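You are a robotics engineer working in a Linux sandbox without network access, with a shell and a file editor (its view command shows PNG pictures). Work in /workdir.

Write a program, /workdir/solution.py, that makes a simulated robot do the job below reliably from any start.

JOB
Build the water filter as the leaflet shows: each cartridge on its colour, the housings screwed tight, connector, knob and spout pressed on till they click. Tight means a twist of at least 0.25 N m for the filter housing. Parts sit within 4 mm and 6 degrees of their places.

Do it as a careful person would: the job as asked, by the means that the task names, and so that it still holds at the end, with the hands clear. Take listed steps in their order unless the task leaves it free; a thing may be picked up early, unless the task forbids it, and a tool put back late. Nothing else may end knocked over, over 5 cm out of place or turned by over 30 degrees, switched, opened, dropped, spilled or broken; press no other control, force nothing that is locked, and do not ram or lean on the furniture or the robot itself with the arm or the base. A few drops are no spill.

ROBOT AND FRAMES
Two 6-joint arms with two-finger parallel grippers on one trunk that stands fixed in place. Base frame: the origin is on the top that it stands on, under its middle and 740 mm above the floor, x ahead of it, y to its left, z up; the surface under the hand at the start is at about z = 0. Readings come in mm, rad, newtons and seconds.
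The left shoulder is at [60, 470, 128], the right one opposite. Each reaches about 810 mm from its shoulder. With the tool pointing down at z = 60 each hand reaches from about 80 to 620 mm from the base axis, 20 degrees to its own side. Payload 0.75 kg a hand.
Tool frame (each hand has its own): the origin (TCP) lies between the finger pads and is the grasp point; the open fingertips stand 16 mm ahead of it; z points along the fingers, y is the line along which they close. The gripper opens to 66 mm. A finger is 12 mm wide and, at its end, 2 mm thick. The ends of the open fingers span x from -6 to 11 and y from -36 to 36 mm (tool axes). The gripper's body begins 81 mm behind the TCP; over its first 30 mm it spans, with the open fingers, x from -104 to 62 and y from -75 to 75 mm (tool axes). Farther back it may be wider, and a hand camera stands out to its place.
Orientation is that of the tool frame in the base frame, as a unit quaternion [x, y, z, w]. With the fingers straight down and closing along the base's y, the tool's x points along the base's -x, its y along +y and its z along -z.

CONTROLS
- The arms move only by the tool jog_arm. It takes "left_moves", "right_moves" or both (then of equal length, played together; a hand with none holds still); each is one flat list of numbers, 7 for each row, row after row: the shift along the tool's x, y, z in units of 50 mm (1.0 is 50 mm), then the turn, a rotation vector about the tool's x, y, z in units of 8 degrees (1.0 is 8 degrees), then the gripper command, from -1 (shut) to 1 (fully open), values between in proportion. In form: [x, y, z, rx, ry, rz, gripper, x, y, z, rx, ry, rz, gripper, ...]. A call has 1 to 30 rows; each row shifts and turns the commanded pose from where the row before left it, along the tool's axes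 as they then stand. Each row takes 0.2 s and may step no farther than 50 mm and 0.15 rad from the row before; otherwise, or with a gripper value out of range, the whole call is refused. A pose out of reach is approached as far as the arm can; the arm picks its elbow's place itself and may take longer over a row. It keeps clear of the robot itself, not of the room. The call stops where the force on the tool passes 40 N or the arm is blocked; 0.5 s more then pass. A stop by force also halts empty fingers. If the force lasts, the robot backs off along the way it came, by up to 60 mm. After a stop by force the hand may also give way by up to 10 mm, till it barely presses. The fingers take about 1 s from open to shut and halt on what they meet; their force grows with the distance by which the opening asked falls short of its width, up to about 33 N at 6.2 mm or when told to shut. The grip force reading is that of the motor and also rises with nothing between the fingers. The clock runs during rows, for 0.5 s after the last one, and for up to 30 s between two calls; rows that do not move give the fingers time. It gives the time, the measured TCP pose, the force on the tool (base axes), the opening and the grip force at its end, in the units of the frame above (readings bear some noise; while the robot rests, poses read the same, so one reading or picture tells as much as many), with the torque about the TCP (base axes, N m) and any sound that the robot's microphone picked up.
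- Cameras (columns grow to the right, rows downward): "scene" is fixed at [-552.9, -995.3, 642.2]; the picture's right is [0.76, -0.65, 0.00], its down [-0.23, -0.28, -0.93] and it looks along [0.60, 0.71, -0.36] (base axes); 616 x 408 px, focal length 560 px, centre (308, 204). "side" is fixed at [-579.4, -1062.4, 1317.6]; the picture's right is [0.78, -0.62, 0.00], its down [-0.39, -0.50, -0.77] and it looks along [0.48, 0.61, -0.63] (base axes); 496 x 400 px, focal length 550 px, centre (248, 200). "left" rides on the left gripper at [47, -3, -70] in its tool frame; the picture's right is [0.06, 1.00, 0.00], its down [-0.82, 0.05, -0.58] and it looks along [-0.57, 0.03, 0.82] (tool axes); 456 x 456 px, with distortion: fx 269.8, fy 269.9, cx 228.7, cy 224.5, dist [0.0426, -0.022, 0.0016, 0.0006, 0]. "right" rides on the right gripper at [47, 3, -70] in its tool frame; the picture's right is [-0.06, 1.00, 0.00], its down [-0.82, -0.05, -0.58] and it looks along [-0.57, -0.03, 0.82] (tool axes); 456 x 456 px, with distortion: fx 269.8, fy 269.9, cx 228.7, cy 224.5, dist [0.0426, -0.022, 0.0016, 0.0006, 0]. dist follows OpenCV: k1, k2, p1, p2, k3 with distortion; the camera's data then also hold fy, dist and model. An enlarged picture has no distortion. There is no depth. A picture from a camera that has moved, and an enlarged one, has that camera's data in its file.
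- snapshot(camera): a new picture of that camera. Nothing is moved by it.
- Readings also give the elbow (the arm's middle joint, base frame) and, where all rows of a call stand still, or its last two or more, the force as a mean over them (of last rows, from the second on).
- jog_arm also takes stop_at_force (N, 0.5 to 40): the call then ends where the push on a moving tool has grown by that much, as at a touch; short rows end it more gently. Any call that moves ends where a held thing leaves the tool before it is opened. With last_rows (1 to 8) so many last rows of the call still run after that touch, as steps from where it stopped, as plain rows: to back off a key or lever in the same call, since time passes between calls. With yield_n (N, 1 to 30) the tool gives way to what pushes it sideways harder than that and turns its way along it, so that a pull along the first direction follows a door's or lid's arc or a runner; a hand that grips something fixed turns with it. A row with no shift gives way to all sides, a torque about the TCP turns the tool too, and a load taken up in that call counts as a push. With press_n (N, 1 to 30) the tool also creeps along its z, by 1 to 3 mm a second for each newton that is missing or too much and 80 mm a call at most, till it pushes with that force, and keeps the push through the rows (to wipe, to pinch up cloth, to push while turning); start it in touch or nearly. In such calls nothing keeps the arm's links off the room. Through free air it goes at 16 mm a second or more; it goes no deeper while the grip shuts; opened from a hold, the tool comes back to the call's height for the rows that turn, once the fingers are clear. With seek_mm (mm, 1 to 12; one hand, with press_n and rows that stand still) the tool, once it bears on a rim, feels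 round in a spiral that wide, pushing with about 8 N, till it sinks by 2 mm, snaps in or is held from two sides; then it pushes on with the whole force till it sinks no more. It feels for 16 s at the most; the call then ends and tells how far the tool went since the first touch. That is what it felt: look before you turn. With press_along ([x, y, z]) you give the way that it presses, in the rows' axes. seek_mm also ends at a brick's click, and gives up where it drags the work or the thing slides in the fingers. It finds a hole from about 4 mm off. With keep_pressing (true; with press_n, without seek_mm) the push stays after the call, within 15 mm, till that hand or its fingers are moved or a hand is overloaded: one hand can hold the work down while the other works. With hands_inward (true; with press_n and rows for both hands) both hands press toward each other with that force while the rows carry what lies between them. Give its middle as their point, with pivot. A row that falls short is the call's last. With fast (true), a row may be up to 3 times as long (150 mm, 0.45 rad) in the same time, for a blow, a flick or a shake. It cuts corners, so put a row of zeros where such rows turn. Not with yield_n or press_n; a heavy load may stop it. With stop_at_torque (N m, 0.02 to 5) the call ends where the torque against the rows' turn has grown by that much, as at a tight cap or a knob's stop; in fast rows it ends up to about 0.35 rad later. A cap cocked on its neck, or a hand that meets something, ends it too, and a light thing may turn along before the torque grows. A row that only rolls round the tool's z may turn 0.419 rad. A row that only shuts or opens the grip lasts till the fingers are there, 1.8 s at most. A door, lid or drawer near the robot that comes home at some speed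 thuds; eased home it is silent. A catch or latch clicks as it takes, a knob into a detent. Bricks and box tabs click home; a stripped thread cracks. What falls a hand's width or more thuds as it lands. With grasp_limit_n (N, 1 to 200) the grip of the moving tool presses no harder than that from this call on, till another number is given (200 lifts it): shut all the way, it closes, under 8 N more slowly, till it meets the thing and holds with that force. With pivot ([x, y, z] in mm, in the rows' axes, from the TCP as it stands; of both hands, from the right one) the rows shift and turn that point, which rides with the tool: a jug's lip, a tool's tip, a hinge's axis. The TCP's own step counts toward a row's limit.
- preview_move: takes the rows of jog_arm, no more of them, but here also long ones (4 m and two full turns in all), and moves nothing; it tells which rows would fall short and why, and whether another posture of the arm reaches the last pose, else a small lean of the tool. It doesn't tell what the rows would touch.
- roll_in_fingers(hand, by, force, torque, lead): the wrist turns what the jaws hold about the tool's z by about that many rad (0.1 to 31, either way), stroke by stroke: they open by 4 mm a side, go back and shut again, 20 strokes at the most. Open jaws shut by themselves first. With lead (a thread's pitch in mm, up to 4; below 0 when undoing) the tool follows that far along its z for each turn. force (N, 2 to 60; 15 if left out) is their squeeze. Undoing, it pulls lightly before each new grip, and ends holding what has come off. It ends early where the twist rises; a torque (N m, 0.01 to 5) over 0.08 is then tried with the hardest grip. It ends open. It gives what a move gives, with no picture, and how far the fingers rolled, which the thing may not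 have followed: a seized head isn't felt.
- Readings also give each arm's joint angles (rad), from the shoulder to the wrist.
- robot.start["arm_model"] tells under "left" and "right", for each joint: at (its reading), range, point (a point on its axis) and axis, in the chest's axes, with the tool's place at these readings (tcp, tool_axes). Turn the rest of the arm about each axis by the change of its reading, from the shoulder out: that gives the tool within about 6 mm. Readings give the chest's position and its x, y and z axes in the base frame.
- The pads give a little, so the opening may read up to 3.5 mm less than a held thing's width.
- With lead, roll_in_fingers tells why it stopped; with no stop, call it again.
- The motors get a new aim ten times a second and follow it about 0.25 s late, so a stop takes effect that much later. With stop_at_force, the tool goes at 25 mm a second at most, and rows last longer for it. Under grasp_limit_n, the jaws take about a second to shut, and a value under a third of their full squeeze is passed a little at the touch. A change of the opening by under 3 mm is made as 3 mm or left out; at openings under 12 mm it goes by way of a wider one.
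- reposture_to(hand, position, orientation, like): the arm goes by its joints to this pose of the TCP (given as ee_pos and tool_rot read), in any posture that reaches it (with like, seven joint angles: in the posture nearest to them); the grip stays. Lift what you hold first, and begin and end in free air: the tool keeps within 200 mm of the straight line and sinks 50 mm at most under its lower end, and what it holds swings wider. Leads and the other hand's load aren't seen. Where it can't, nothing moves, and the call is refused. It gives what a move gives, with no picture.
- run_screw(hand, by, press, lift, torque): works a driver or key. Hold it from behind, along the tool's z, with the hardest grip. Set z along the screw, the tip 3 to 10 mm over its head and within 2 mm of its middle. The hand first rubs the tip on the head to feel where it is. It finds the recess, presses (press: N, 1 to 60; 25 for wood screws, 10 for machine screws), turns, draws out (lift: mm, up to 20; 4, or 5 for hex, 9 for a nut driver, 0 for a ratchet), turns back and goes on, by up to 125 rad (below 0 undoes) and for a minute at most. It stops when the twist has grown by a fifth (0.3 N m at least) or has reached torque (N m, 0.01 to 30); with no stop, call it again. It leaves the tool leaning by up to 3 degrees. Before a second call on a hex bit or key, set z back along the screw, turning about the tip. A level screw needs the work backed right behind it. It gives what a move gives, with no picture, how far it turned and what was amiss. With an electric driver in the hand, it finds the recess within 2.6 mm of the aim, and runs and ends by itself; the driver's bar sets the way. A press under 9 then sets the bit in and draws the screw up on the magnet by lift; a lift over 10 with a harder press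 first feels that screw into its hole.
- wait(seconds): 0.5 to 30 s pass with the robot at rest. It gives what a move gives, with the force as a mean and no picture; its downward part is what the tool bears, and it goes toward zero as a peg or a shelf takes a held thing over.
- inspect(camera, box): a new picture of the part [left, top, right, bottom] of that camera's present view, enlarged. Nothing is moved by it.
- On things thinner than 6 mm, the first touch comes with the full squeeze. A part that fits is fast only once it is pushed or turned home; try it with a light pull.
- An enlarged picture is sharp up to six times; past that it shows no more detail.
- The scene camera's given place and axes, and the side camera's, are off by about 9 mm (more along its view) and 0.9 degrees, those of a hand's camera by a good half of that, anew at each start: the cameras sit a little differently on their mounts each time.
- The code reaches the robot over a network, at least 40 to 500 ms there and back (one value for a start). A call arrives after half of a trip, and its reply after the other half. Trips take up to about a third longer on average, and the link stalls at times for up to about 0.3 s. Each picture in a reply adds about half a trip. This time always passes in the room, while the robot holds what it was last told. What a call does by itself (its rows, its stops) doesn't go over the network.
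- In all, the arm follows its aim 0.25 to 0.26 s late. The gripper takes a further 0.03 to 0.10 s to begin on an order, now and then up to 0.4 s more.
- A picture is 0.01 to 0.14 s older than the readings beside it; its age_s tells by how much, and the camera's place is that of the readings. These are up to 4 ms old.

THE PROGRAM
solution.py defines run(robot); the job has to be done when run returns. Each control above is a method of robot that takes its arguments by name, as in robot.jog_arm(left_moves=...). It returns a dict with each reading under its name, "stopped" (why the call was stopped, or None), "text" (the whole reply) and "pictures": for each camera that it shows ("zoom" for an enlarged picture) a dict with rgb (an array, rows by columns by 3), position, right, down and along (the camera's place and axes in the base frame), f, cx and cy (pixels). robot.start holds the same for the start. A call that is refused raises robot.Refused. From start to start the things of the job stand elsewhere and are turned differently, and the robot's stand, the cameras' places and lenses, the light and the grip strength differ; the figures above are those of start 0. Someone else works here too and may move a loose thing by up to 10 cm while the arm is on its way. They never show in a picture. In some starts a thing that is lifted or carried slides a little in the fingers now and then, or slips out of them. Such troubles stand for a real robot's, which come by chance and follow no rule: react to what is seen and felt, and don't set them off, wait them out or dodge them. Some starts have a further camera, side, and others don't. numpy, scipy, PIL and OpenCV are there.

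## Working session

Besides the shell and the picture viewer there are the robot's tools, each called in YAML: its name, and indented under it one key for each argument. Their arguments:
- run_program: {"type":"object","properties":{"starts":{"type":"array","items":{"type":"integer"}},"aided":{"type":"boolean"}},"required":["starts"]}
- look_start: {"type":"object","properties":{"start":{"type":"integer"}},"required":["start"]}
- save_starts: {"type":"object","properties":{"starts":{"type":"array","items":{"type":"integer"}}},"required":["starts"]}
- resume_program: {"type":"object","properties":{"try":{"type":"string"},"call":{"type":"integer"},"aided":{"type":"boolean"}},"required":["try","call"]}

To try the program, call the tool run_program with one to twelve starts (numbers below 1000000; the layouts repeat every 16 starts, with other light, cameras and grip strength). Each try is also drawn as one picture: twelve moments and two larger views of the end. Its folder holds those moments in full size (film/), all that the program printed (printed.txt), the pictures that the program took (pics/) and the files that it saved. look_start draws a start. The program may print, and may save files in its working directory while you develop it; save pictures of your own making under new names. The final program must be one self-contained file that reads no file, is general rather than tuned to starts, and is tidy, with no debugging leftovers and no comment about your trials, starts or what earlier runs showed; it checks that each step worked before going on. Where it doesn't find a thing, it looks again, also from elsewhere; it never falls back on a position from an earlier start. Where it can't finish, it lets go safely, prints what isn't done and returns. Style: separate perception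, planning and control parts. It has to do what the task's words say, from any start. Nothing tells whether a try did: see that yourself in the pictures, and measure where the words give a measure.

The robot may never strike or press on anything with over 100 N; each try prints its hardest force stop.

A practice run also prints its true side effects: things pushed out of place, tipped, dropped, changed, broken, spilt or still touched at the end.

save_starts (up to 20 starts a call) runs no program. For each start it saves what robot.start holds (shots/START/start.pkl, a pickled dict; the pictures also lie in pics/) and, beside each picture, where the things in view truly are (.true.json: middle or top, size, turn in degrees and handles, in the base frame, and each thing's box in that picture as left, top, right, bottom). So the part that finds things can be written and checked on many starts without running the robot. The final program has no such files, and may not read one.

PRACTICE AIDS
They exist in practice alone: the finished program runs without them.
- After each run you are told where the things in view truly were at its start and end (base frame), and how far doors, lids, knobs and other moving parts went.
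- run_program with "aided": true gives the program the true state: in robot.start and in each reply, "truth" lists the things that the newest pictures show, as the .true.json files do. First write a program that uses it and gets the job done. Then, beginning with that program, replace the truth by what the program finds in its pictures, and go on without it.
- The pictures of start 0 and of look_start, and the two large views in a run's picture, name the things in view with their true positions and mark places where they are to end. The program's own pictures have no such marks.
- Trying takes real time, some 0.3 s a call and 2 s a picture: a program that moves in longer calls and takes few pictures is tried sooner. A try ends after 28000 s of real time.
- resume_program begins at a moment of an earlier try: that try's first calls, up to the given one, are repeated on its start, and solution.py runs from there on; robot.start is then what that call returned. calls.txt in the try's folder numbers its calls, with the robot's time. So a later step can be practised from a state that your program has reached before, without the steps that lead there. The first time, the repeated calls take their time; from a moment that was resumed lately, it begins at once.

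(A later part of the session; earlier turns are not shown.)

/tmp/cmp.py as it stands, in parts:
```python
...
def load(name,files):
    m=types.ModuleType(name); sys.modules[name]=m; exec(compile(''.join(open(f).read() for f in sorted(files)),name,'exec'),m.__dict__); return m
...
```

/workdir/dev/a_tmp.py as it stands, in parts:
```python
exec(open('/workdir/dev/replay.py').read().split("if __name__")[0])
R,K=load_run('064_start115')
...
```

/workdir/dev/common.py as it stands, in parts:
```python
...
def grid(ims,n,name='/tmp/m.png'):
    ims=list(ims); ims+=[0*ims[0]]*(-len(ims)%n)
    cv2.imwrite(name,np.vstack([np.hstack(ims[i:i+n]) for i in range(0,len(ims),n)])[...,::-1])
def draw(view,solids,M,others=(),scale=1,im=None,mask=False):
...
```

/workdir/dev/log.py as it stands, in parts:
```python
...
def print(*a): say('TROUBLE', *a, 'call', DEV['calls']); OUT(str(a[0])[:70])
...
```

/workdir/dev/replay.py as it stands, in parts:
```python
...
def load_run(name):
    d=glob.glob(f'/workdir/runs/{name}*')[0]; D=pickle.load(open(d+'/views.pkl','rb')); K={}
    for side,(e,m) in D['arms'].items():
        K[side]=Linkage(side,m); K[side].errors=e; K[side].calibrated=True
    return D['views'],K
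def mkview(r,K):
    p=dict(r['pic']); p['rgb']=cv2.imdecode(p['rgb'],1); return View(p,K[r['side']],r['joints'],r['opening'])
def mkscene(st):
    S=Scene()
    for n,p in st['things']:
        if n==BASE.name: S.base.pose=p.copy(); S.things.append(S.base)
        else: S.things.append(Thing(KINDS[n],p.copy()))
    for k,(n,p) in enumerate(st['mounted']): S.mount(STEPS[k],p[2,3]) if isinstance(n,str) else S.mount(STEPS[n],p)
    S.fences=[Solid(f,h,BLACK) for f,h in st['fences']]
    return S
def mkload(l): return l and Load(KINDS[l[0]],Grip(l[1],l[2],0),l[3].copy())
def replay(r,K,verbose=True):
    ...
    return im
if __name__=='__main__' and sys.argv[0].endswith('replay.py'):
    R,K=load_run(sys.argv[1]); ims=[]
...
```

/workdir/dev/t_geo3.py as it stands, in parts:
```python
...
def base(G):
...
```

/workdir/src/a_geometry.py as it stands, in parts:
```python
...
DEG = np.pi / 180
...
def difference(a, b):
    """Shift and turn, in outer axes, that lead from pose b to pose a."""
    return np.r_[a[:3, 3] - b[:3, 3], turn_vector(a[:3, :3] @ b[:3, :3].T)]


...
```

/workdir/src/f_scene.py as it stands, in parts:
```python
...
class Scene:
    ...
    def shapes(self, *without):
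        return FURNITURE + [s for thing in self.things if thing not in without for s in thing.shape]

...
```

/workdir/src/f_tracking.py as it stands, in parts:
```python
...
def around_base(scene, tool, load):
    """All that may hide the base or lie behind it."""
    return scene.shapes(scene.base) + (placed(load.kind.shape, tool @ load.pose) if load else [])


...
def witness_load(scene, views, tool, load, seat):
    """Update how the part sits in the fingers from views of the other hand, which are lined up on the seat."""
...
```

View /tmp/m.png

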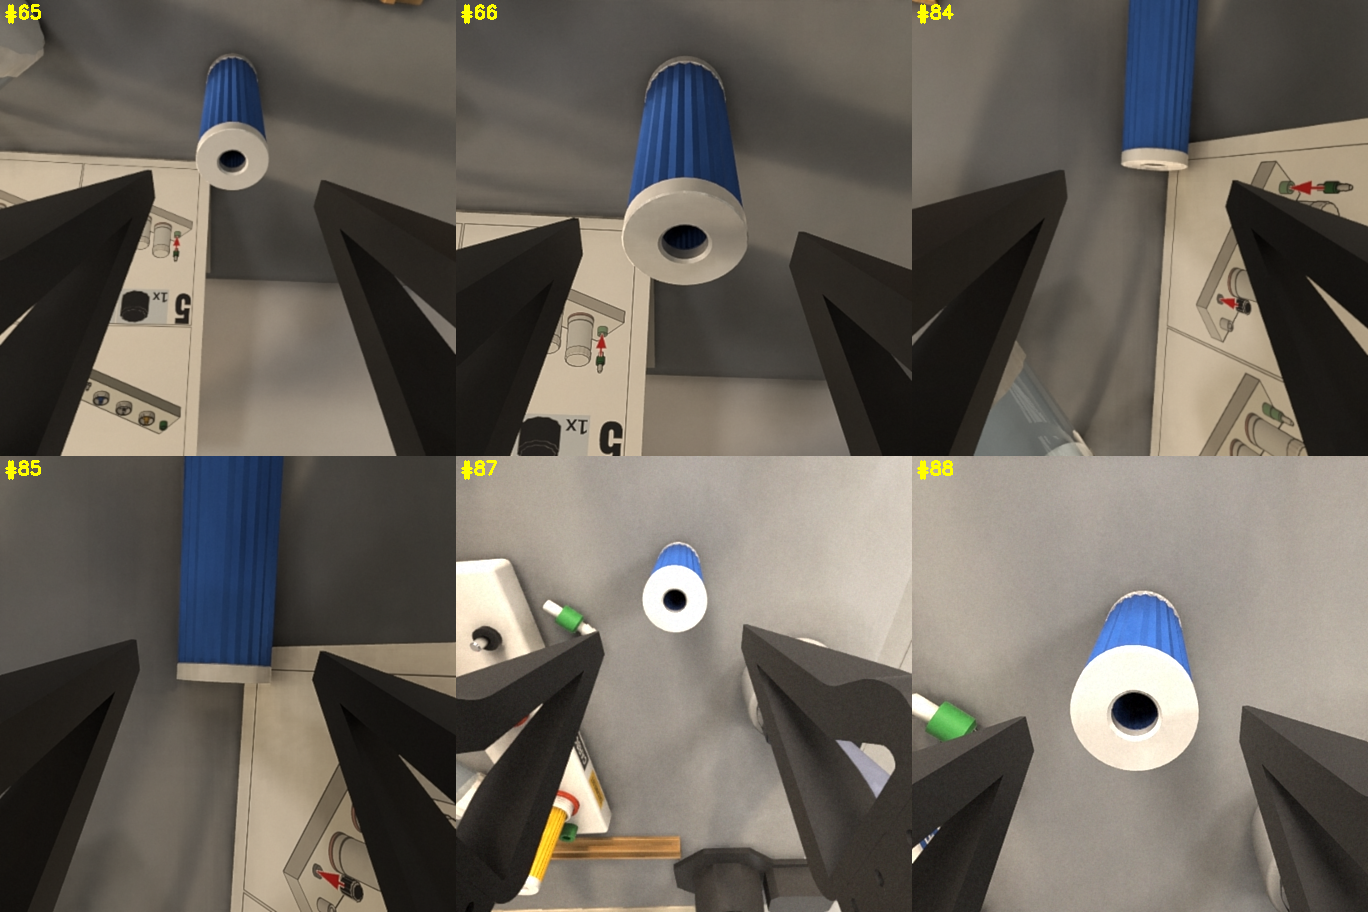

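```bash
cd /workdir; grep -a -n -v "^      [0-9]* adv" runs/064_start130/trace.txt | sed -n '/plan filter spout/,$p' | cut -c1-250 | head -120
```

```text
962:!  plan filter spout at [ 363. -309.] R slope 75 cost 0.8 f  
963:  > pick 904
964:  > approach 904
965:   view #92 vs reading [-0.02, -0.24, 0.07]
966:   track #92 True 0.93/0.35/68 d[-1.2  0.  -1.2] r[-0.3  0.6  0.3] at [ 363.3 -308.3  118.9] TRUE [ 356. -307.   85.] y-37 t3 z[4.0, 167.0]
973:   view #93 vs reading [-0.06, 0.03, 0.23]
974:   track #93 True 0.83/0.40/85 d[-0.1  0.5  1. ] r[ 0.9 -0.2 -1.2] at [ 362.3 -309.3  119.5] TRUE [ 356. -307.   85.] y-37 t3 z[4.0, 167.0]
987:!   picked w8.8 grip 33.0
988:  > insert 926
989:  > hover 926
990:   view #94 vs reading [-0.39, -0.14, 0.19]
991:   track_base #94 True 0.84/0.65/76 0.89/0.65/71 d[0.1 0.6 0.9] r[ 0.2 -0.2  0. ] at [310.9 127.1  29.5] TRUE [303. 134.  29.] y-91 t0 z[0.0, 58.0]
992:   view #95 vs reading [-0.37, -0.13, 0.38]
993:   view #96 vs reading [3.27, 0.92, -4.14]
994:!   witness [95, 96] True base 0.23/93 0.76/93 best 0.69/161 d[-12.1 -18.4  -5.1] r[-6.6  4.7 -1.1] yaw -94.0 base yaw -92.2 tilt 9.1 TRUE [287. -27. 197.] y-92 t2 z[116.0, 278.0]
995:  > hover 934
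996:   view #97 vs reading [-0.34, 0.14, -0.0]
997:   track_base #97 True 0.80/0.54/74 0.83/0.54/75 d[-0.1 -0.3  0.5] r[ 0.2  0.  -0.1] at [310.8 126.7  30. ] TRUE [303. 134.  29.] y-91 t0 z[0.0, 58.0]
998:   view #98 vs reading [-0.52, 0.49, 0.42]
999:   view #99 vs reading [-1.38, 0.42, -0.01]
1000:!   witness [98, 99] True base 0.24/101 0.16/121 best 0.52/187 d[ 11.8 -20.   -7.4] r[-7.8 -6.3  8.6] yaw -83.6 base yaw -92.3 tilt 11.4 TRUE [292. -18. 193.] y-90 t6 z[111.0, 275.0]
1006:   view #100 vs reading [-0.03, 0.1, 0.1]
1007:   track_base #100 True 0.89/0.49/70 d[ 0.7  0.1 -0.1] r[-0. -0.  0.] at [311.5 126.8  29.9] TRUE [303. 134.  29.] y-91 t0 z[0.0, 58.0]
1008:   view #101 vs reading [-0.4, -0.01, 0.8]
1009:   view #102 vs reading [3.43, 0.76, -3.95]
1010:!   witness [101, 102] True base 0.25/107 0.74/113 best 0.70/222 d[-6.  14.1 14.1] r[ 6.1  5.5 -0.8] yaw -92.6 base yaw -92.3 tilt 8.2 TRUE [294. -10. 166.] y-99 t15 z[85.0, 248.0]
1011:  > enter 952
1045:!   enter False left -8.9 push 1 call 985
1056:   view #103 vs reading [-0.22, -0.0, -0.06]
1057:   track_base #103 True 0.92/0.37/52 d[-0.4  0.2 -0.1] r[-0.  0.  0.] at [311.1 127.   29.8] TRUE [303. 134.  29.] y-91 t0 z[0.0, 58.0]
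1058:   view #104 vs reading [-0.43, 0.05, 0.64]
1059:   view #105 vs reading [2.97, 0.87, -3.91]
1060:!   witness [104, 105] True base 0.24/109 0.76/107 best 0.78/182 d[0.3 2.7 2.1] r[ 1.5 -0.7  2.7] yaw -89.6 base yaw -92.2 tilt 2.0 TRUE [293. -15. 148.] y-97 t10 z[65.0, 230.0]
1061:  > enter 1002
1103:!   enter False left -8.0 push 12 call 1043
1111:   view #106 vs reading [-0.24, -0.03, 0.35]
1112:   track_base #106 True 0.90/0.27/55 d[-0.  -0.  -0.1] r[-0.  0.  0.] at [311.  127.   29.7] TRUE [303. 134.  29.] y-91 t0 z[0.0, 58.0]
1113:   view #107 vs reading [-0.5, 0.32, 0.7]
1114:   view #108 vs reading [3.06, 1.15, -3.12]
1115:!   witness [107, 108] True base 0.25/109 0.71/112 best 0.84/189 d[ 3.3  1.2 -2.3] r[ 2.1 -2.7 -1.8] yaw -93.9 base yaw -92.2 tilt 3.4 TRUE [293. -14. 143.] y-100 t8 z[61.0, 226.0]
1116:  > enter 1057
1163:!   enter False left -8.2 push 20 call 1103
1170:   view #109 vs reading [0.03, -0.03, 0.14]
1171:   track_base #109 True 0.72/0.47/66 d[ 0.3 -0.1 -0.1] r[-0. -0. -0.] at [311.3 127.   29.6] TRUE [303. 134.  29.] y-91 t0 z[0.0, 58.0]
1172:   view #110 vs reading [-0.4, -0.08, 0.23]
1173:   view #111 vs reading [-0.83, -1.18, 0.06]
1174:!   witness [110, 111] True base 0.26/109 0.10/81 best 0.45/191 d[ 3.4 -0.7  2.5] r[-1.1 -3.1  1.4] yaw -90.5 base yaw -92.2 tilt 3.5 TRUE [296. -15. 151.] y-97 t5 z[70.0, 232.0]
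1175:  > enter 1116
1201:!   enter False left -8.0 push 11 call 1141
1208:   view #112 vs reading [-0.31, 0.18, 0.04]
1209:   track_base #112 True 0.83/0.40/94 d[-0.4 -0.1  0. ] r[-0.   0.3  0. ] at [311.1 126.9  29.6] TRUE [303. 134.  29.] y-91 t0 z[0.0, 58.0]
1210:   view #113 vs reading [-0.41, 0.2, 0.49]
1211:   view #114 vs reading [-1.61, 0.44, 0.12]
1212:!   witness [113, 114] True base 0.26/108 0.15/86 best 0.66/205 d[  7.3 -12.7   0.8] r[-3.3 -1.8  5. ] yaw -87.1 base yaw -92.2 tilt 4.1 TRUE [296. -16. 151.] y-98 t5 z[69.0, 233.0]
1213:  > enter 1154
1232:!   enter False left -8.1 push 1 call 1172
1240:   view #115 vs reading [-0.12, -0.06, 0.02]
1241:   track_base #115 True 0.91/0.50/98 d[ 0.1  0.2 -0.1] r[-0.   0.3 -0. ] at [311.3 127.   29.5] TRUE [303. 134.  29.] y-91 t0 z[0.0, 58.0]
1242:   view #116 vs reading [-0.21, 0.06, 0.34]
1243:   view #117 vs reading [-4.6, 0.58, 3.12]
1244:!   witness [116, 117] False base 0.27/108 0.86/149 best 0.41/195 d[0. 0. 0.] r[0. 0. 0.] yaw -92.0 base yaw -92.2 tilt 0.1 TRUE [294.  -4. 152.] y-104 t10 z[68.0, 236.0]
1245:!    track_load #115 False 0.13/0.00/123 0.28/0.00/144 0.17/0.00/120 0.10/0.00/111 0.12/0.00/109 0.11/0.00/99 0.14/0.00/88 d[0. 0. 0.] r[0. 0. 0.] at [304.6 -34.8 176.3] TRUE [294.  -4. 152.] y-104 t10 z[68.0, 236.0]
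1246:  > enter 1186
1265:!   enter False left -10.1 push 0 call 1204
1273:   view #118 vs reading [-0.19, -0.12, -0.04]
1274:   track_base #118 True 0.84/0.52/81 d[-0.2  0.  -0.2] r[-0.1 -0.   0. ] at [311.2 127.1  29.3] TRUE [303. 134.  29.] y-91 t0 z[0.0, 58.0]
1275:   view #119 vs reading [-0.32, 0.46, 0.52]
1276:   view #120 vs reading [-3.2, 0.05, 3.55]
1277:!   witness [119, 120] False base 0.30/112 0.84/99 best 0.43/211 d[0. 0. 0.] r[0. 0. 0.] yaw -92.1 base yaw -92.2 tilt 0.3 TRUE [291.  -4. 152.] y-104 t10 z[69.0, 236.0]
1278:!    track_load #118 False 0.09/0.00/139 0.13/0.00/139 0.14/0.00/131 0.09/0.00/129 0.10/0.00/123 0.16/0.00/63 0.13/0.00/59 d[0. 0. 0.] r[0. 0. 0.] at [301.2 -34.5 176.5] TRUE [291.  -4. 152.] y-104 t10 z[69.0, 236.0]
1279:  > enter 1218
1301:!   enter False left -8.1 push 1 call 1239
1306:! TROUBLE filter spout: it doesn't go into its place call 1244
1307:  > recover 1244
1311:  > set_down 1247
1312:  > hover 1247
1313:   view #121 vs reading [-0.58, -0.48, 0.12]
1314:   track_load #121 True 0.00/0.00/38 0.00/0.00/38 0.00/0.00/36 0.00/0.00/32 0.00/0.00/31 0.00/0.00/23 0.24/0.00/46 d[  4.6  -4.2 -29.1] r[-0.2 -0.5  0.6] at [ 460.7 -204.8  114.6] TRUE [ 462. -160.   67.] y72 t51 z[4.0, 131.0]
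1323:  > let_go 1257
1329:!  plan filter spout at [ 462. -180.] R slope 40 cost 2.5   
1330:  > pick 1264
1331:  > approach 1264
1332:   view #122 vs reading [0.18, -0.37, 0.11]
1333:!    track #122 False 0.30/0.44/135 0.30/-0.20/135 d[0. 0. 0.] r[0. 0. 0.] at [ 462.2 -179.6   61.8] TRUE [ 472. -122.    8.] y-89 t92 z[-4.0, 20.0]
1334:! TROUBLE filter spout: it has gone from its place call 1266
1335:  > recover 1266
1336:   view #123 vs reading [0.09, -0.48, 0.1]
1337:   view #124 vs reading [0.41, -0.15, -0.12]
1338:   view #125 vs reading [0.46, -0.02, 0.17]
1339:!  plan filter spout at [ 469. -167.] R slope 15 cost 2.6   
1340:  > pick 1273
1341:  > approach 1273
1342:   view #126 vs reading [0.12, -0.01, 0.03]
1343:   track #126 True 0.65/0.79/144 d[ 2.5 -2.9  1.1] r[0.9 0.6 0.4] at [ 472.1 -169.8    5.2] TRUE [ 472. -122.    8.] y-89 t92 z[-4.0, 20.0]
1350:   view #127 vs reading [-0.12, 0.04, 0.26]
1351:   track #127 True 0.67/0.75/172 d[1.1 0.3 2.8] r[ 1.1  0.3 -0.8] at [ 471.7 -169.9    5.6] TRUE [ 472. -122.    8.] y-89 t92 z[-4.0, 20.0]
1368:!   picked w16.4 grip 33.0
1369:  > insert 1299
1370:  > hover 1299
1371:   view #128 vs reading [0.56, 0.32, -0.15]
1372:   track_base #128 True 0.73/0.39/35 0.69/0.39/35 d[-0.1 -2.4 -0.2] r[-0.   0.1  0.1] at [311.1 124.6  29.1] TRUE [303. 134.  29.] y-91 t0 z[0.0, 58.0]
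1373:   view #129 vs reading [0.04, 0.19, 1.09]
1374:   view #130 vs reading [3.61, 0.89, -4.55]
1375:!   witness [129, 130] True base 0.30/98 0.70/107 best 0.78/90 d[-1.9 -2.4 -3. ] r[ 0.8  0.6 -0.2] yaw -92.4 base yaw -92.1 tilt 1.3 TRUE [289. -29. 150.] y-90 t2 z[70.0, 231.0]
1379:   view #131 vs reading [0.66, -0.33, 0.23]
1380:   track_base #131 True 0.61/0.36/39 d[0.1 0.  0.1] r[ 0. -0.  0.] at [311.2 124.7  29.2] TRUE [303. 134.  29.] y-91 t0 z[0.0, 58.0]
1381:   view #132 vs reading [-0.06, -0.12, 0.48]
1382:   view #133 vs reading [3.6, 1.02, -3.35]
1383:!   witness [132, 133] True base 0.20/98 0.72/105 best 0.79/101 d[2.5 1.6 1.7] r[ 0.9 -0.9 -0.5] yaw -92.6 base yaw -92.1 tilt 1.0 TRUE [290. -26. 144.] y-90 t1 z[64.0, 224.0]
1384:  > enter 1316
1418:!   HEARD snap call 1350
1420:!   enter True left -0.7 push -1 call 1351
1421:  > let_go 1351
1426:  > straighten 1356
1427:   view #134 vs reading [-0.1, 0.17, 0.41]
1428:   track_base #134 True 0.74/0.64/135 0.75/0.65/130 d[-0.   2.1  0.1] r[ 0.1 -0.1 -0.1] at [311.1 126.7  29.4] TRUE [303. 134.  29.] y-91 t0 z[0.0, 58.0]
1450:!   HEARD pop call 1381
1451:!   HEARD snap call 1382
1456:! END call 1386 t 2214 real 3855
1457:! FINAL base [303.0, 134.0, 29.0] -91.0 housing [65.  0. 90.] y-118 t0; housing [-105.    1.   90.] y122 t0; housing [-20.   1.  90.] y-96 t0; connector [-167.    1.   61.] y-120 t0; knob [134. -25.  51.] y10 t0; spout [162. -12. 116.] y0 t0
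```

```bash
cd /workdir; cat dev/log.py
```

```text
# ---------------- practice only: logging, checkpoints
import pickle, time, base64, traceback
np.set_printoptions(precision=1, suppress=True, linewidth=250)
T0 = time.time()
def wrap(angle): return (angle + np.pi) % (2 * np.pi) - np.pi
DEV = dict(calls=0, truth={}, trace=open('trace.txt', 'w'), views=[], last=None, pics=0, t=0)
import builtins
OUT = builtins.print
def note(*a): OUT(*a, file=DEV['trace'], flush=True)
def say(*a): note('!', *a)
def print(*a): say('TROUBLE', *a, 'call', DEV['calls']); OUT(str(a[0])[:70])
class Counting:
    def __init__(s, r): s.r = r; s.start = r.start; s.Refused = r.Refused
    def __getattr__(s, name):
        f = getattr(s.r, name)
        def call(**kw):
            DEV['calls'] += 1
            try: rep = f(**kw)
            except s.r.Refused as e: say('REFUSED', name, str(e)[:200]); raise
            DEV['t'] = rep.get('t', DEV['t']); DEV['last'] = rep
            if rep.get('pictures'): DEV['truth'] = rep.get('truth') or []; DEV['pics'] += 1
            if rep.get('stopped'): say('  STOPPED', name, rep['stopped'], 'call', DEV['calls'])
            if rep.get('heard'): say('  HEARD', rep['heard'], 'call', DEV['calls'])
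            if name == 'roll_in_fingers': say('  rolled', rep.get('fingers rolled'), rep.get('strokes'))
            return rep
        return call
def truth_near(name, p):
    t = [x for x in DEV['truth'] if x['name'] == name]
    return min(t, key=lambda x: np.linalg.norm(np.array(x['centre']) - p)) if t else None
def tstr(name, p):
    t = truth_near(name, p)
    return '' if not t else 'TRUE %s y%.0f t%s z%s' % (np.array(t['centre']), t['yaw'], t['tilt'], t['foot_top_z'])
_as_view = Arm.as_view
def as_view(self, p):
    v = _as_view(self, p); v.number = len(DEV['views']); note('   view #%d vs reading %s' % (v.number, np.round(inverse(self.tool)[:3, :3] @ difference(v.tool, self.tool)[:3], 2).tolist()))
    DEV['views'].append(dict(side=self.side, pic={k: (cv2.imencode('.png', np.ascontiguousarray(p[k]))[1] if k == 'rgb' else p[k]) for k in p}, joints=v.joints, opening=v.opening, call=DEV['calls'], truth=DEV['truth']))
    return v
Arm.as_view = as_view
def scene_state(S):
    return dict(things=[(t.kind.name, t.pose.copy()) for t in S.things], mounted=[(STEPS.index(k), t.pose[2, 3]) for k, t in S.mounted.items()],
                fences=[(s.frame, s.half) for s in S.fences])
def load_state(l): return l and (l.kind.name, l.grip.tool, l.grip.width, l.pose.copy())
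def fitstr(): return ' '.join('%.2f/%.2f/%d' % (f.score, f.likeness, f.count) for f in DEV['fits'][:7])
def wrap_tracker(name):
    fn = globals()[name]
    def w(scene, *a):
        DEV['fits'] = []
        view = a[1] if name == 'track' else a[0]
        obj = a[0] if name == 'track' else a[1] if name == 'track_load' else scene.base
        before = obj.pose.copy()
        DEV['views'][view.number].setdefault('uses', []).append((name, scene_state(scene), scene.things.index(obj) if name == 'track' else load_state(a[1]), a[2] if len(a) > 2 else None))
        r = fn(scene, *a)
        d = difference(obj.pose, before)
        p = view.tool @ obj.pose if name == 'track_load' else obj.pose
        mid = carry(p, obj.kind.middle if 'base' not in name else [0, 0, 29])
        (note if r else say)('   %s #%d %s %s d%s r%s at %s %s' % (name, view.number, r, fitstr(), d[:3], d[3:] / DEG, mid, tstr(obj.kind.name, mid)))
        return r
    globals()[name] = w
for _n in ('track', 'track_base', 'track_load', 'refind_base'): wrap_tracker(_n)
_witness_load = witness_load
def witness_load(scene, views, tool, load, seat):
    DEV['fits'] = []; before = tool @ load.pose
    DEV['views'][views[0].number]['witness'] = ([v.number for v in views], scene_state(scene), tool, load_state(load), seat)
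    r = _witness_load(scene, views, tool, load, seat); p = tool @ load.pose; d = difference(p, before); mid = carry(p, load.kind.middle)
    say('  witness %s %s base %s best %.2f/%d d%s r%s yaw %.1f base yaw %.1f tilt %.1f %s' % ([v.number for v in views], r, ' '.join('%.2f/%d' % (f.score, f.count) for f in DEV['fits'][:len(views)]),
        max(f.score for f in DEV['fits'][-5:]), DEV['fits'][-5].count, d[:3], d[3:] / DEG, wrap(heading(p) + np.pi / 2) / DEG, heading(scene.base.pose) / DEG, angle_between(p[:3, 2], UP) / DEG, tstr(load.kind.name, mid)))
    return r
_seated_pose = seated_pose
def seated_pose(scene, step, views, height):
    if not views: return _seated_pose(scene, step, views, height)
    DEV['views'][views[0].number].setdefault('uses', []).append(('seated', scene_state(scene), STEPS.index(step), height)); DEV['fits'] = []
    o = _seated_pose(scene, step, views, height); p = carry(scene.base.pose @ step.pose(height), step.kind.middle)
    m = [f.merit for f in DEV['fits']]
    say('  seated #%d %s %.2f vs %.2f' % (views[0].number, is_seated(o), m[0], max(m[1:])), *(() if o is None else (o[:3, 3], turn_vector(o[:3, :3]) / DEG)), tstr(step.kind.name, p))
    return o
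_fit_shape = fit_shape
def fit_shape(*a, **k):
    f = _fit_shape(*a, **k); DEV.setdefault('fits', []).append(f); return f
_roll = Arm.roll
def roll(self, to, pace, **k):
    try: _roll(self, to, pace, **k)
    finally: note('      %d roll to %.2f pace %.2f q6 %.2f twist %.2f f%s at %s w%.1f' % (DEV['calls'], to, pace, self.joints[5], -np.array(DEV['last'][self.side + '_wrist_torque']) @ self.tool[:3, 2], self.force, self.tool[:3, 3], self.opening))
Arm.roll = roll
_step = Stroke.step
def step_(self, advance, is_guided=False):
    try: _step(self, advance, is_guided)
    finally:
        a = self.arm; f = a.force; lat = self.force + self.along * self.push
        lag = (carry(a.linkage.true_tool(a.aim), self.point) - carry(a.tool, self.point)) @ self.along
        note('      %d adv%.1f left%.1f off%.1f tw%.1f push%.0f(%.0f) lag%.1f lat%.0f w%.1f' % (DEV['calls'], advance, self.left, np.linalg.norm(self.aside), np.linalg.norm(difference(self.goal, a.tool)[3:]) / DEG, self.push, -f @ self.along, lag, np.linalg.norm(lat), a.opening))
Stroke.step = step_
def wrap_method(cls, name):
    fn = getattr(cls, name)
    def w(self, *a, **k):
        note('  >', name, DEV['calls'])
        r = fn(self, *a, **k)
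        if name == 'pick': say('  picked w%.1f grip %.1f' % (self.arm.opening, DEV['last'][self.arm.side + '_gripper_force']))
        if name == 'enter': say('  enter', r, 'left %.1f push %.0f' % (a[1].left, a[1].push), 'call', DEV['calls'])
        return r
    setattr(cls, name, w)
for _n in ('approach', 'pass_on', 'pick', 'hover', 'let_go', 'press_ring', 'set_down', 'insert', 'enter', 'tighten', 'straighten', 'recover'): wrap_method(Job, _n)
_plan_step = plan_step
def plan_step(linkages, scene, step, things, failures):
    tr = _plan_step(linkages, scene, step, things, failures)
    if not np.isfinite(tr.cost): say(' plan NONE', [t.middle for t in things]); return tr
    say(' plan %s at %s %s slope %.0f cost %.1f' % (step.kind.name, tr.thing.middle[:2].round(), 'LR'[linkages.index(tr.linkage)], np.degrees(np.arcsin(-tr.grip.tool[2, 2])), tr.cost),
        'f' * int(tr.grip.tool[2, 0] > .01), 'PASS' * len(tr.passes), '' if tr.table_pose is None else 'STAGE %s up %.0f' % (tr.table_pose[:3, 3], tr.table_pose[2, 2]))
    return tr
KINDS = {k.name: k for k in [BASE, RING, BOARD, HOLDER, HOUSING, CONNECTOR, KNOB, SPOUT, LEAFLET, *CARTRIDGES.values()]}
def save(job, index):
    c = job.cell
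    st = dict(index=index, calls=DEV['calls'], scene=scene_state(c.scene), arm=c.arms.index(job.arm), parked=[a in c.parked for a in c.arms],
              arms=[dict(errors=a.linkage.errors, mount=a.linkage.mount, aim=a.aim, known=a.aim_is_known, jaws=a.jaws) for a in c.arms])
    pickle.dump(st, open('ck%02d.pkl' % index, 'wb'))
def restore(job, st):
    c = job.cell; S = c.scene
    for a, d, p in zip(c.arms, st['arms'], st['parked']):
        a.linkage.errors, a.linkage.mount, a.linkage.calibrated = d['errors'], d['mount'], True
        a.aim, a.aim_is_known, a.jaws = d['aim'], d['known'], d['jaws']; a.mounts = [d['mount']] * 30
        if p: c.parked.add(a)
    for n, p in st['scene']['things']:
        if n == BASE.name: S.base.pose = p; S.things.append(S.base)
        else: S.things.append(Thing(KINDS[n], p))
    for k, (n, p) in enumerate(st['scene']['mounted']): S.mount(STEPS[k], p[2, 3]) if isinstance(n, str) else S.mount(STEPS[n], p)
    S.fences = [Solid(f, h, BLACK) for f, h in st['scene']['fences']]
    job.arm = c.arms[st['arm']]; DEV['calls'] += st['calls']
def dev_run(robot, checkpoint=None, steps=None):
    robot = Counting(robot); job = None
    try:
        if checkpoint: robot.start = robot.wait(seconds=0.5)
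        job = Job(robot); first = 0
        if checkpoint:
            st = pickle.loads(base64.b64decode(checkpoint)); restore(job, st); first = st['index']
        else:
            job.cell.survey(); S = job.scene
            say('surveyed %.0fs' % (time.time() - T0), 'missing', [k.name for k in KINDS.values() if k is not BASE and S.missing(k) > 0], 'base', S.base.pose[:2, 3], round(heading(S.base.pose) / DEG))
        for i in (steps if steps is not None else range(first, len(STEPS))):
            save(job, i); say('STEP %d call %d t %.0f real %.0f' % (i, DEV['calls'], DEV['t'], time.time() - T0))
            job.do(STEPS[i])
        save(job, i + 1); say('END call %d t %.0f real %.0f' % (DEV['calls'], DEV['t'], time.time() - T0))
        OUT('DONE', 'calls', DEV['calls'], 'real %.0f' % (time.time() - T0))
    except Trouble as e:
        say('GIVEN UP', e); OUT('GIVEN UP', e, 'call', DEV['calls'])
    except Exception:
        say('call', DEV['calls'], traceback.format_exc()); OUT(traceback.format_exc()[-300:])
    try: job.finish()
    except Exception: say('call', DEV['calls'], traceback.format_exc()); OUT(traceback.format_exc()[-300:])
    try:
        robot.snapshot(camera='scene'); T = DEV['truth']; b = [x for x in T if x['name'] == BASE.name][0]
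        B = inverse(flat(*b['centre'][:2], b['yaw'] * DEG))
        say('FINAL base', b['centre'], b['yaw'], '; '.join('%s %s y%.0f t%s' % (x['name'].split()[-1], carry(B, x['centre']).round(), wrap((x['yaw'] - b['yaw']) * DEG) / DEG, x['tilt']) for x in T if x['name'] in KINDS and x['name'].split()[-1] in ('spout', 'knob', 'connector', 'housing')))
    except Exception: say(traceback.format_exc())
    if job: pickle.dump(dict(views=DEV['views'], arms={a.side: (a.linkage.errors, a.linkage.mount) for a in job.cell.arms}), open('views.pkl', 'wb'))
```

```bash
cd /workdir/dev; cat > wit.py <<'E'
exec(open('/workdir/dev/replay.py').read().split("if __name__")[0])
def witness(R,K,n,show=True):
    nums,st,tool,l,seat=R[n]['witness']; S=mkscene(st); load=mkload(l); views=[mkview(R[k],K) for k in nums]
    before=tool@load.pose
    ok=witness_load(S,views,tool,load,seat); ims=[]
    if show:
        for k,v in zip(nums,views):
            im=v.rgb.copy(); im[~v.clear]=im[~v.clear]//2+np.uint8([0,0,50])
            draw(v,S.base.kind.shape,S.base.pose,around_base(S,tool,load),im=im); draw(v,load.kind.shape,tool@load.pose,S.shapes(),im=im)
            im=cv2.resize(im,(456,456)); cv2.putText(im,'#%d'%k,(4,18),0,.6,(255,255,0),2); ims.append(im)
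    return ok,before,tool@load.pose,ims
if __name__=='__main__' and sys.argv[0].endswith('wit.py'):
    R,K=load_run(sys.argv[1]); ims=[]
    for n in map(int,sys.argv[2:]):
        ok,a,b,i=witness(R,K,n); ims+=i; d=difference(b,a); print(n,ok,d[:3],d[3:]/DEG)
    grid(ims,3 if len(ims)!=4 else 2)
E
python3 wit.py 064_start130 95 98 101
```

```text
95 True [-12.27 -19.13  -5.8 ] [-5.31  6.21 22.67]
98 True [  3.58 -11.55  12.77] [-4.5  -0.24 17.38]
101 True [-5.25 14.45 17.35] [ 7.35  5.15 -9.4 ]
```

View /tmp/m.png

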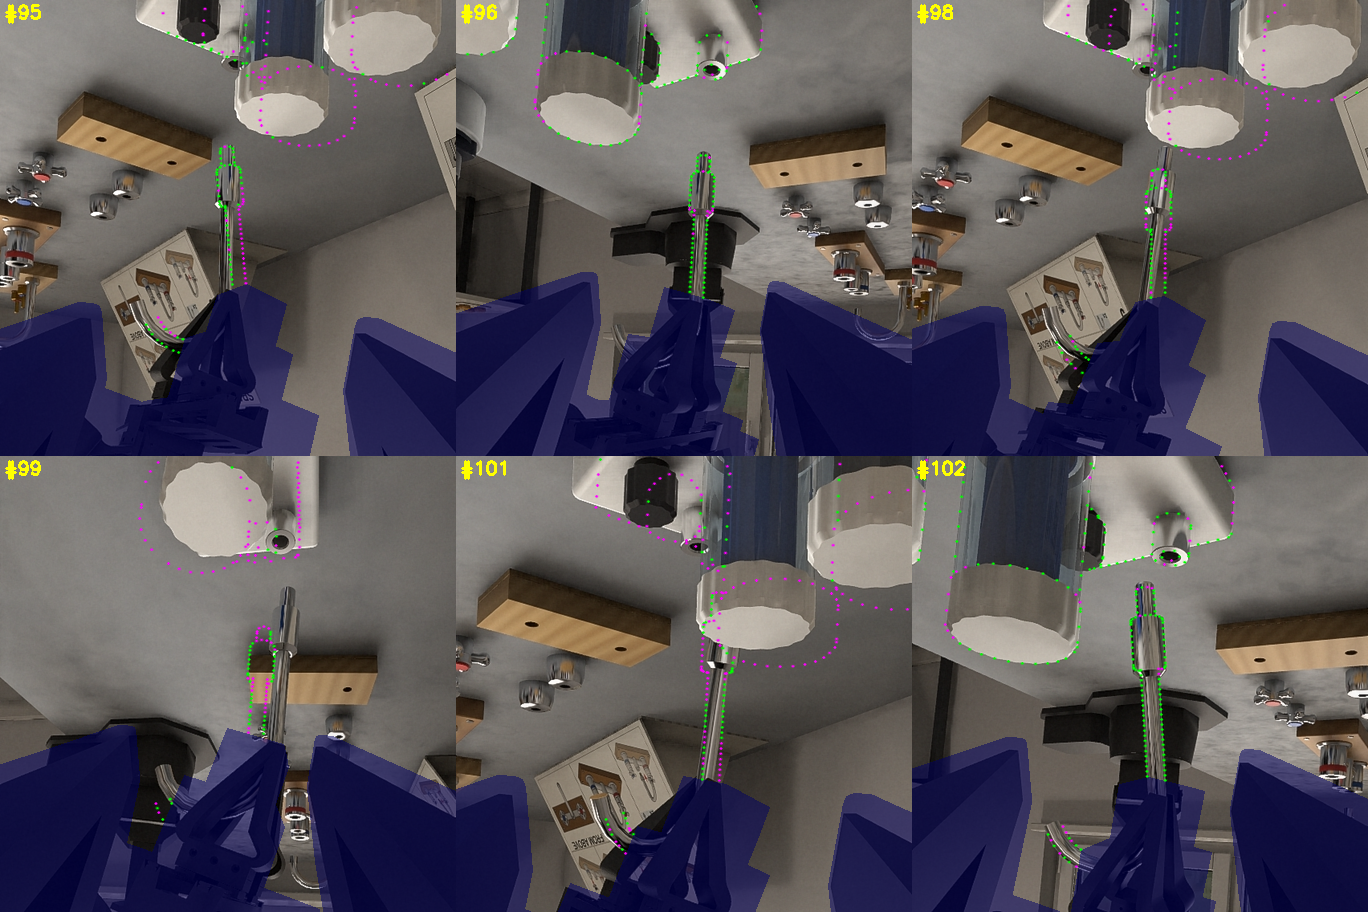

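```bash
cd /workdir; for d in runs/059_start* runs/064_start*; do echo "$d: $(grep -a ' witness \[' $d/trace.txt | sed 's/.*\] \(True\|False\) base \(.*\) best \([0-9.]*\).*/[\2|\3]/; s#/[0-9]*##g' | tr '\n' ' ') enters: $(sed -n '/STEP 11/,$p' $d/trace.txt | grep -a -c '^!   enter')"; done | cut -c1-250; cat src/d_fitting.py
```

```text
runs/059_start100: [0.78 0.68|0.84] [0.80 0.71|0.88]  enters: 1
runs/059_start101: [0.82 0.86|0.85] [0.81 0.84|0.85] [0.81 0.86|0.84] [0.82 0.89|0.83]  enters: 3
runs/059_start102: [0.68 0.80|0.71] [0.72 0.84|0.79]  enters: 1
runs/059_start103: [0.84 0.56|0.87] [0.83 0.86|0.80]  enters: 1
runs/059_start104: [0.79 0.68|0.87] [0.82 0.71|0.90]  enters: 1
runs/059_start105: [0.78 0.83|0.90] [0.77 0.85|0.93] [0.79 0.87|0.91] [0.80 0.88|0.91]  enters: 3
runs/059_start109: [0.84 0.78|0.85] [0.83 0.71|0.84]  enters: 1
runs/059_start110: [0.76 0.86|0.85] [0.76 0.85|0.85]  enters: 1
runs/059_start96: [0.88 0.84|0.93] [0.87 0.94|0.93]  enters: 1
runs/059_start97: [0.83 0.64|0.89] [0.82 0.67|0.86]  enters: 1
runs/059_start98: [0.81 0.74|0.81] [0.80 0.73|0.89]  enters: 1
runs/059_start99: [0.82 0.59|0.88] [0.80 0.59|0.90]  enters: 1
runs/064_start115: [0.84 0.59|0.86] [0.78 0.63|0.90]  enters: 1
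runs/064_start117: [0.83 0.67|0.68] [0.84 0.72|0.58] [0.82 0.65|0.59]  enters: 2
runs/064_start119: [0.81 0.55|0.91] [0.79 0.63|0.89]  enters: 1
runs/064_start121: [0.90 0.88|0.92] [0.91 0.87|0.93]  enters: 1
runs/064_start125: [0.81 0.74|0.84] [0.88 0.70|0.87]  enters: 1
runs/064_start126: [0.73 0.81|0.85] [0.82 0.86|0.85]  enters: 1
runs/064_start127: [0.86 0.74|0.80] [0.74 0.82|0.91]  enters: 1
runs/064_start130: [0.23 0.76|0.69] [0.24 0.16|0.52] [0.25 0.74|0.70] [0.24 0.76|0.78] [0.25 0.71|0.84] [0.26 0.10|0.45] [0.26 0.15|0.66] [0.27 0.86|0.41] [0.30 0.84|0.43] [0.30 0.70|0.78] [0.20 0.72|0.79]  enters: 8
runs/064_start131: [0.81 0.60|0.89] [0.80 0.61|0.84]  enters: 1
runs/064_start133: [0.90 0.90|0.84] [0.86 0.92|0.96]  enters: 1
runs/064_start138: [0.83 0.66|0.81] [0.80 0.89|0.90]  enters: 1
runs/064_start140: [0.89 0.86|0.84] [0.89 0.95|0.88]  enters: 1

# ======================================================================
# Perception: fitting shapes to the edges in pictures
# ======================================================================

# How much thicker or thinner than its model a thing may look, which mustn't be taken for a change of distance.
SWELLING = 0.15
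MOST_POINTS = 1040


def picture_pose(picture):
    u, _, vt = np.linalg.svd(np.c_[picture["right"], picture["down"], picture["along"]])
    return pose(u @ vt, picture["position"])


class View:
    """A picture of a hand camera, with the readings at which it was taken."""

    def __init__(self, picture, linkage, joints, opening):
        self.linkage, self.joints, self.opening = linkage, joints, opening
        self.focal = np.array([picture["f"], picture.get("fy", picture["f"])])
        self.centre = np.array([picture["cx"], picture["cy"]]) - 0.5
        self.lens = np.array(picture.get("dist", np.zeros(5)))
        self.rgb = np.asarray(picture["rgb"], np.uint8)
        self.size = np.array(self.rgb.shape[1::-1])
        self.image = cv2.GaussianBlur(self.rgb.astype(np.float32), (0, 0), 0.7)
        self.locate()

    def locate(self):
        """Place the camera, and mask the fingers, by the arm's present calibration."""
        self.tool = self.linkage.true_tool(self.joints)
        self.pose = self.tool @ self.linkage.camera_mount()
        self.from_world = inverse(self.pose)
        fingers = np.zeros(self.rgb.shape[:2], np.uint8)
        for side, k in itertools.product((1, -1), range(len(FINGER_SECTIONS) - 1)):
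            corners = carry(self.tool, finger_corners(self.opening, side, FINGER_SECTIONS[k:k + 2]))
            cv2.fillConvexPoly(fingers, cv2.convexHull(self.project(corners).round().astype(np.int32)), 1)
        rim = self.focal[0] * (0.012 if self.linkage.calibrated else 0.09)
        self.clear = cv2.distanceTransform(1 - fingers, cv2.DIST_L2, 3) > rim

    def move(self, correction):
        self.pose = correction @ self.pose
        self.from_world = inverse(self.pose)

    def pixels(self, points):
        """Pixels of points given in the camera's frame."""
        x = points[..., :2] / np.maximum(points[..., 2:], 1.0)
        k1, k2, p1, p2, _ = self.lens
        near = np.clip(x, -1, 1)
        r2, xy = (near ** 2).sum(-1, keepdims=True), near[..., :1] * near[..., 1:]
        x = x * (1 + k1 * r2 + k2 * r2 ** 2) + 2 * xy * [p1, p2] + (r2 + 2 * near ** 2) * [p2, p1]
        return np.clip(x * self.focal + self.centre, -2e4, 2e4)

    def project(self, points):
        return self.pixels(carry(self.from_world, points))

    def shows(self, pixels, border=2):
        inside = ((pixels >= border) & (pixels <= self.size - 1 - border)).all(-1)
        at = np.clip(pixels.round().astype(int), 0, self.size - 1)
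        return inside & self.clear[at[..., 1], at[..., 0]]

    def meets_table(self, rays):
        ways = rays @ self.pose[:3, :3].T
        x = self.pose[0, 3] + ways[:, 0] * self.pose[2, 3] / np.maximum(-ways[:, 2], 1e-6)
        return (ways[:, 2] < -0.1) & (x > -70) & (x < 730)

    def sample(self, pixels, image=None):
        image = self.image if image is None else image
        at = pixels.astype(np.float32)
        return cv2.remap(image, at[..., 0], at[..., 1], cv2.INTER_LINEAR, borderMode=cv2.BORDER_REPLICATE)


def outline(solid, step):
    """Points and tangents along the edges of a solid that is given in the camera's frame."""
    eye, half = -solid.frame[:3, 3] @ solid.frame[:3, :3], solid.half
    points, tangents = [np.zeros((0, 3))], [np.zeros((0, 3))]

    def add_line(a, b):
        n = max(1, int(np.linalg.norm(b - a) / step))
        points.append(a + (b - a) * (np.arange(n)[:, None] + 0.5) / n)
        tangents.append(np.tile(unit(b - a), (n, 1)))

    if not solid.is_round:
        for axis, i, j in itertools.product(range(3), (1, -1), (1, -1)):
            add_line(half * np.roll([-1, i, j], axis), half * np.roll([1, i, j], axis))
    else:
        for radius, z in itertools.product((solid.radius, solid.bore), (-half[2], half[2])):
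            if radius and solid.rims:
                points.append(circle(radius, z, max(8, int(2 * np.pi * radius / step))))
                tangents.append(points[-1][:, [1, 0, 2]] * [-1, 1, 0] / radius)
        away = np.hypot(eye[0], eye[1])
        for side in (1, -1) if away > solid.radius else ():
            a = np.arctan2(eye[1], eye[0]) + side * np.arccos(solid.radius / away)
            foot = solid.radius * np.array([np.cos(a), np.sin(a), 0])
            add_line(foot - half[2] * UP, foot + half[2] * UP)
    return carry(solid.frame, np.vstack(points)), np.vstack(tangents) @ solid.frame[:3, :3].T


@dataclass
class Edges:
    """Edge points that a view should show, with the change of colour along their outward normals."""
    points: np.ndarray
    pixels: np.ndarray
    normals: np.ndarray
    contrast: np.ndarray
    shiny: np.ndarray


def in_front_of(others, rays):
    """Those of the solids (camera frame) that any of the rays may meet."""
    if not others:
        return []
    centres = np.array([s.frame[:3, 3] for s in others])
    sizes = np.array([np.linalg.norm(s.half) for s in others])
    along = np.maximum(centres @ rays.T, 0).max(1)
    return [s for s, met in zip(others, (centres ** 2).sum(1) - along ** 2 < (sizes + 3) ** 2) if met]


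def telling_colour(a, b):
    """The mix of channels that tells the colours a from b, even with one of them in shadow."""
    brighter = np.log(np.linalg.norm(a, axis=1, keepdims=True) / np.linalg.norm(b, axis=1, keepdims=True))
    return unit(a) - unit(b) + unit(unit(a) + unit(b)) * (brighter - np.clip(brighter, -0.3, 0.3))


def expected_edges(view, solids, others):
    """The visible edges of the solids (base frame) among the others; None if there are too few."""
    solids, others = placed(solids, view.from_world), placed(others, view.from_world)
    span = 2 * max(np.linalg.norm(s.half) for s in solids)
    spacing = [max(min(5 * np.linalg.norm(s.frame[:3, 3]) / view.focal[0], span / 16), span / 120) for s in solids]
    outlines = [outline(s, step) for s, step in zip(solids, spacing)]
    points, tangents = map(np.vstack, zip(*outlines))
    owner = np.repeat(np.arange(len(solids)), [len(p) for p, _ in outlines])
    keep = np.flatnonzero((points[:, 2] > 20) & view.shows(view.pixels(points), 3))
    if len(keep) < 12:
        return None
    keep = keep[::1 + len(keep) // MOST_POINTS]
    points, tangents, owner = points[keep], tangents[keep], owner[keep]
    depth = np.linalg.norm(points, axis=1)
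    across = unit(np.cross(points, tangents)) * depth[:, None] / 1500
    scene = solids + in_front_of(others, unit(points))
    rays = unit(np.vstack([points + across, points - across]))
    hit, which = cast(scene, rays)
    which[(which < 0) & ~view.meets_table(rays)] = -2
    hit, which = hit.reshape(2, -1), which.reshape(2, -1)
    colours = np.array([ANY_COLOUR if s.colour in CHANGEFUL else s.colour for s in scene] + [ANY_COLOUR, TABLE], float)
    contrast = telling_colour(*colours[which])
    alike = np.linalg.norm(contrast, axis=1) < 0.08
    stands_out = np.abs(np.minimum(hit[0], 1e4) - np.minimum(hit[1], 1e4)) > 8
    own = which == owner
    keep = np.where(own, np.abs(hit - depth) < 5, hit > depth - 0.6).all(0)
    keep &= (own[0] != own[1]) & (stands_out | ~alike)
    if keep.sum() < 10:
        return None
    contrast[alike] = np.nan
    outward = np.where(own[0], -1, 1)[:, None]
    points, tangents, across, contrast = (a[keep] for a in (points, tangents, outward * across, outward * contrast))
    pixels = view.pixels(points)
    normals = unit(view.pixels(points + 0.1 * tangents) - pixels)[:, ::-1] * [-1, 1]
    normals *= np.sign(((view.pixels(points + across) - pixels) * normals).sum(1))[:, None]
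    return Edges(points, pixels, normals, unit(contrast), np.isnan(colours[owner[keep], :1]))


def match_edges(view, edges, reach):
    """For each expected edge point: how many pixels off the picture has it, and how clearly."""
    offsets = np.linspace(-1, 1, 33) * (reach + 1)
    lines = edges.pixels[:, None] + offsets[:, None] * edges.normals[:, None]
    ahead, behind = (view.sample(lines + side * edges.normals[:, None]) for side in (1, -1))
    change = ahead - behind
    unsigned = np.isnan(edges.contrast[:, :1])
    strength = np.where(unsigned, np.linalg.norm(change, axis=2),
                        np.einsum("nkc,nc->nk", change, np.nan_to_num(edges.contrast)))
    peak = view.shows(lines)
    peak[:, 1:-1] &= (strength[:, 1:-1] >= strength[:, :-2]) & (strength[:, 1:-1] > strength[:, 2:])
    clarity = peak * np.clip((strength / ((ahead + behind).mean(2) / 2 + 30) - 0.04) / 0.14, 0, 1)
    # Highlights on chrome are stronger than its outline, so there the outermost clear edge counts.
    farther_out = np.maximum.accumulate(clarity[:, :1:-1], 1)[:, ::-1]
    merit = np.where(edges.shiny, clarity[:, 1:-1] * (1 - 0.8 * farther_out),
                     np.sqrt(np.maximum(peak * strength, 0))[:, 1:-1]) * np.exp(-0.5 * (offsets[1:-1] / reach) ** 2)
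    i, j = np.arange(len(merit)), merit.argmax(1) + 1
    a, b, c = strength[i, j - 1], strength[i, j], strength[i, j + 1]
    fraction = 0.5 * np.clip((a - c) / np.minimum(a - 2 * b + c, -1e-6), -1, 1)
    return offsets[j] + fraction * (offsets[1] - offsets[0]), clarity[i, j]


def edge_slopes(view, edges, centre):
    """Pixels that the edges move for a shift of the shape, a turn about the centre (base axes) and a swelling."""
    moved = view.pixels(edges.points[:, None] + 0.01 * view.from_world[:3, :3].T) - edges.pixels[:, None]
    slopes = np.einsum("nkc,nc->nk", moved, edges.normals) / 0.01
    return np.c_[slopes, np.cross(carry(view.pose, edges.points) - centre, slopes), np.linalg.norm(slopes, axis=1)]


@dataclass
class Fit:
    pose: np.ndarray
    score: float = 0.0
    count: int = 0
    information: np.ndarray = field(default_factory=lambda: np.zeros((6, 6)))
    likeness: float = 0.0

    @property
    def merit(self):
        return self.score * max(self.likeness, 0.0)


def slack(shift_mm, turn_deg, axes=np.eye(3), pivot=(0, 0, 0)):
    """Information matrix of a guess that may be off by so much along and about the axes.

    The turns are about the pivot, which is given from the guess's origin.
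    """
    spread = np.r_[np.broadcast_to(shift_mm, 3), np.broadcast_to(turn_deg, 3) * DEG]
    at_pivot = np.eye(6)
    at_pivot[:3, 3:] = np.cross(np.eye(3), pivot).T
    local = np.kron(np.eye(2), axes.T) @ at_pivot / spread[:, None]
    return local.T @ local


def keep_depth(view, point, frame, spread):
    """Information matrix that keeps a point of the thing in that frame at its distance from the camera."""
    return slack((50, 50, spread), 90, swing(UP, unit(point - view.pose[:3, 3])), point - frame[:3, 3])


def fit_shape(views, solids, guess, prior, others=(), reaches=(7, 4, 2, 1.5)):
    """Move the shape from the guess till its edges lie on those of the views.

    The reaches, in pixels of an unenlarged picture, say how far to search in each round.
    """
    result = Fit(guess)
    for reach in reaches:
        found = []
        for view in views:
            edges = expected_edges(view, placed(solids, result.pose), others)
            if edges is not None:
                scale = max(1.0, view.focal[0] / 350)
                off, clarity = match_edges(view, edges, reach * scale)
                found.append(np.c_[edge_slopes(view, edges, result.pose[:3, 3]) / scale, off / scale, clarity])
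        if not found:
            return Fit(guess)
        found = np.vstack(found)
        slopes, off, clarity = found[:, :7], found[:, 7], found[:, 8]
        pull, step = np.r_[prior @ difference(guess, result.pose), 0], np.zeros(7)
        for width in reach / np.array([1, 1.5, 2, 3]):
            weights = clarity / (1 + ((off - slopes @ step) / width) ** 2) ** 2
            weights *= min(1.0, 150 * len(views) / len(off)) / max(1.0, width) ** 2
            information = (slopes.T * weights) @ slopes
            step = np.linalg.solve(information + block_diag(prior, SWELLING ** -2), (slopes.T * weights) @ off + pull)
        score = np.mean(clarity * (np.abs(off - slopes @ step) < 1))
        result = Fit(nudged(result.pose, step[:6]), score, len(off), information[:6, :6])
    return result
```

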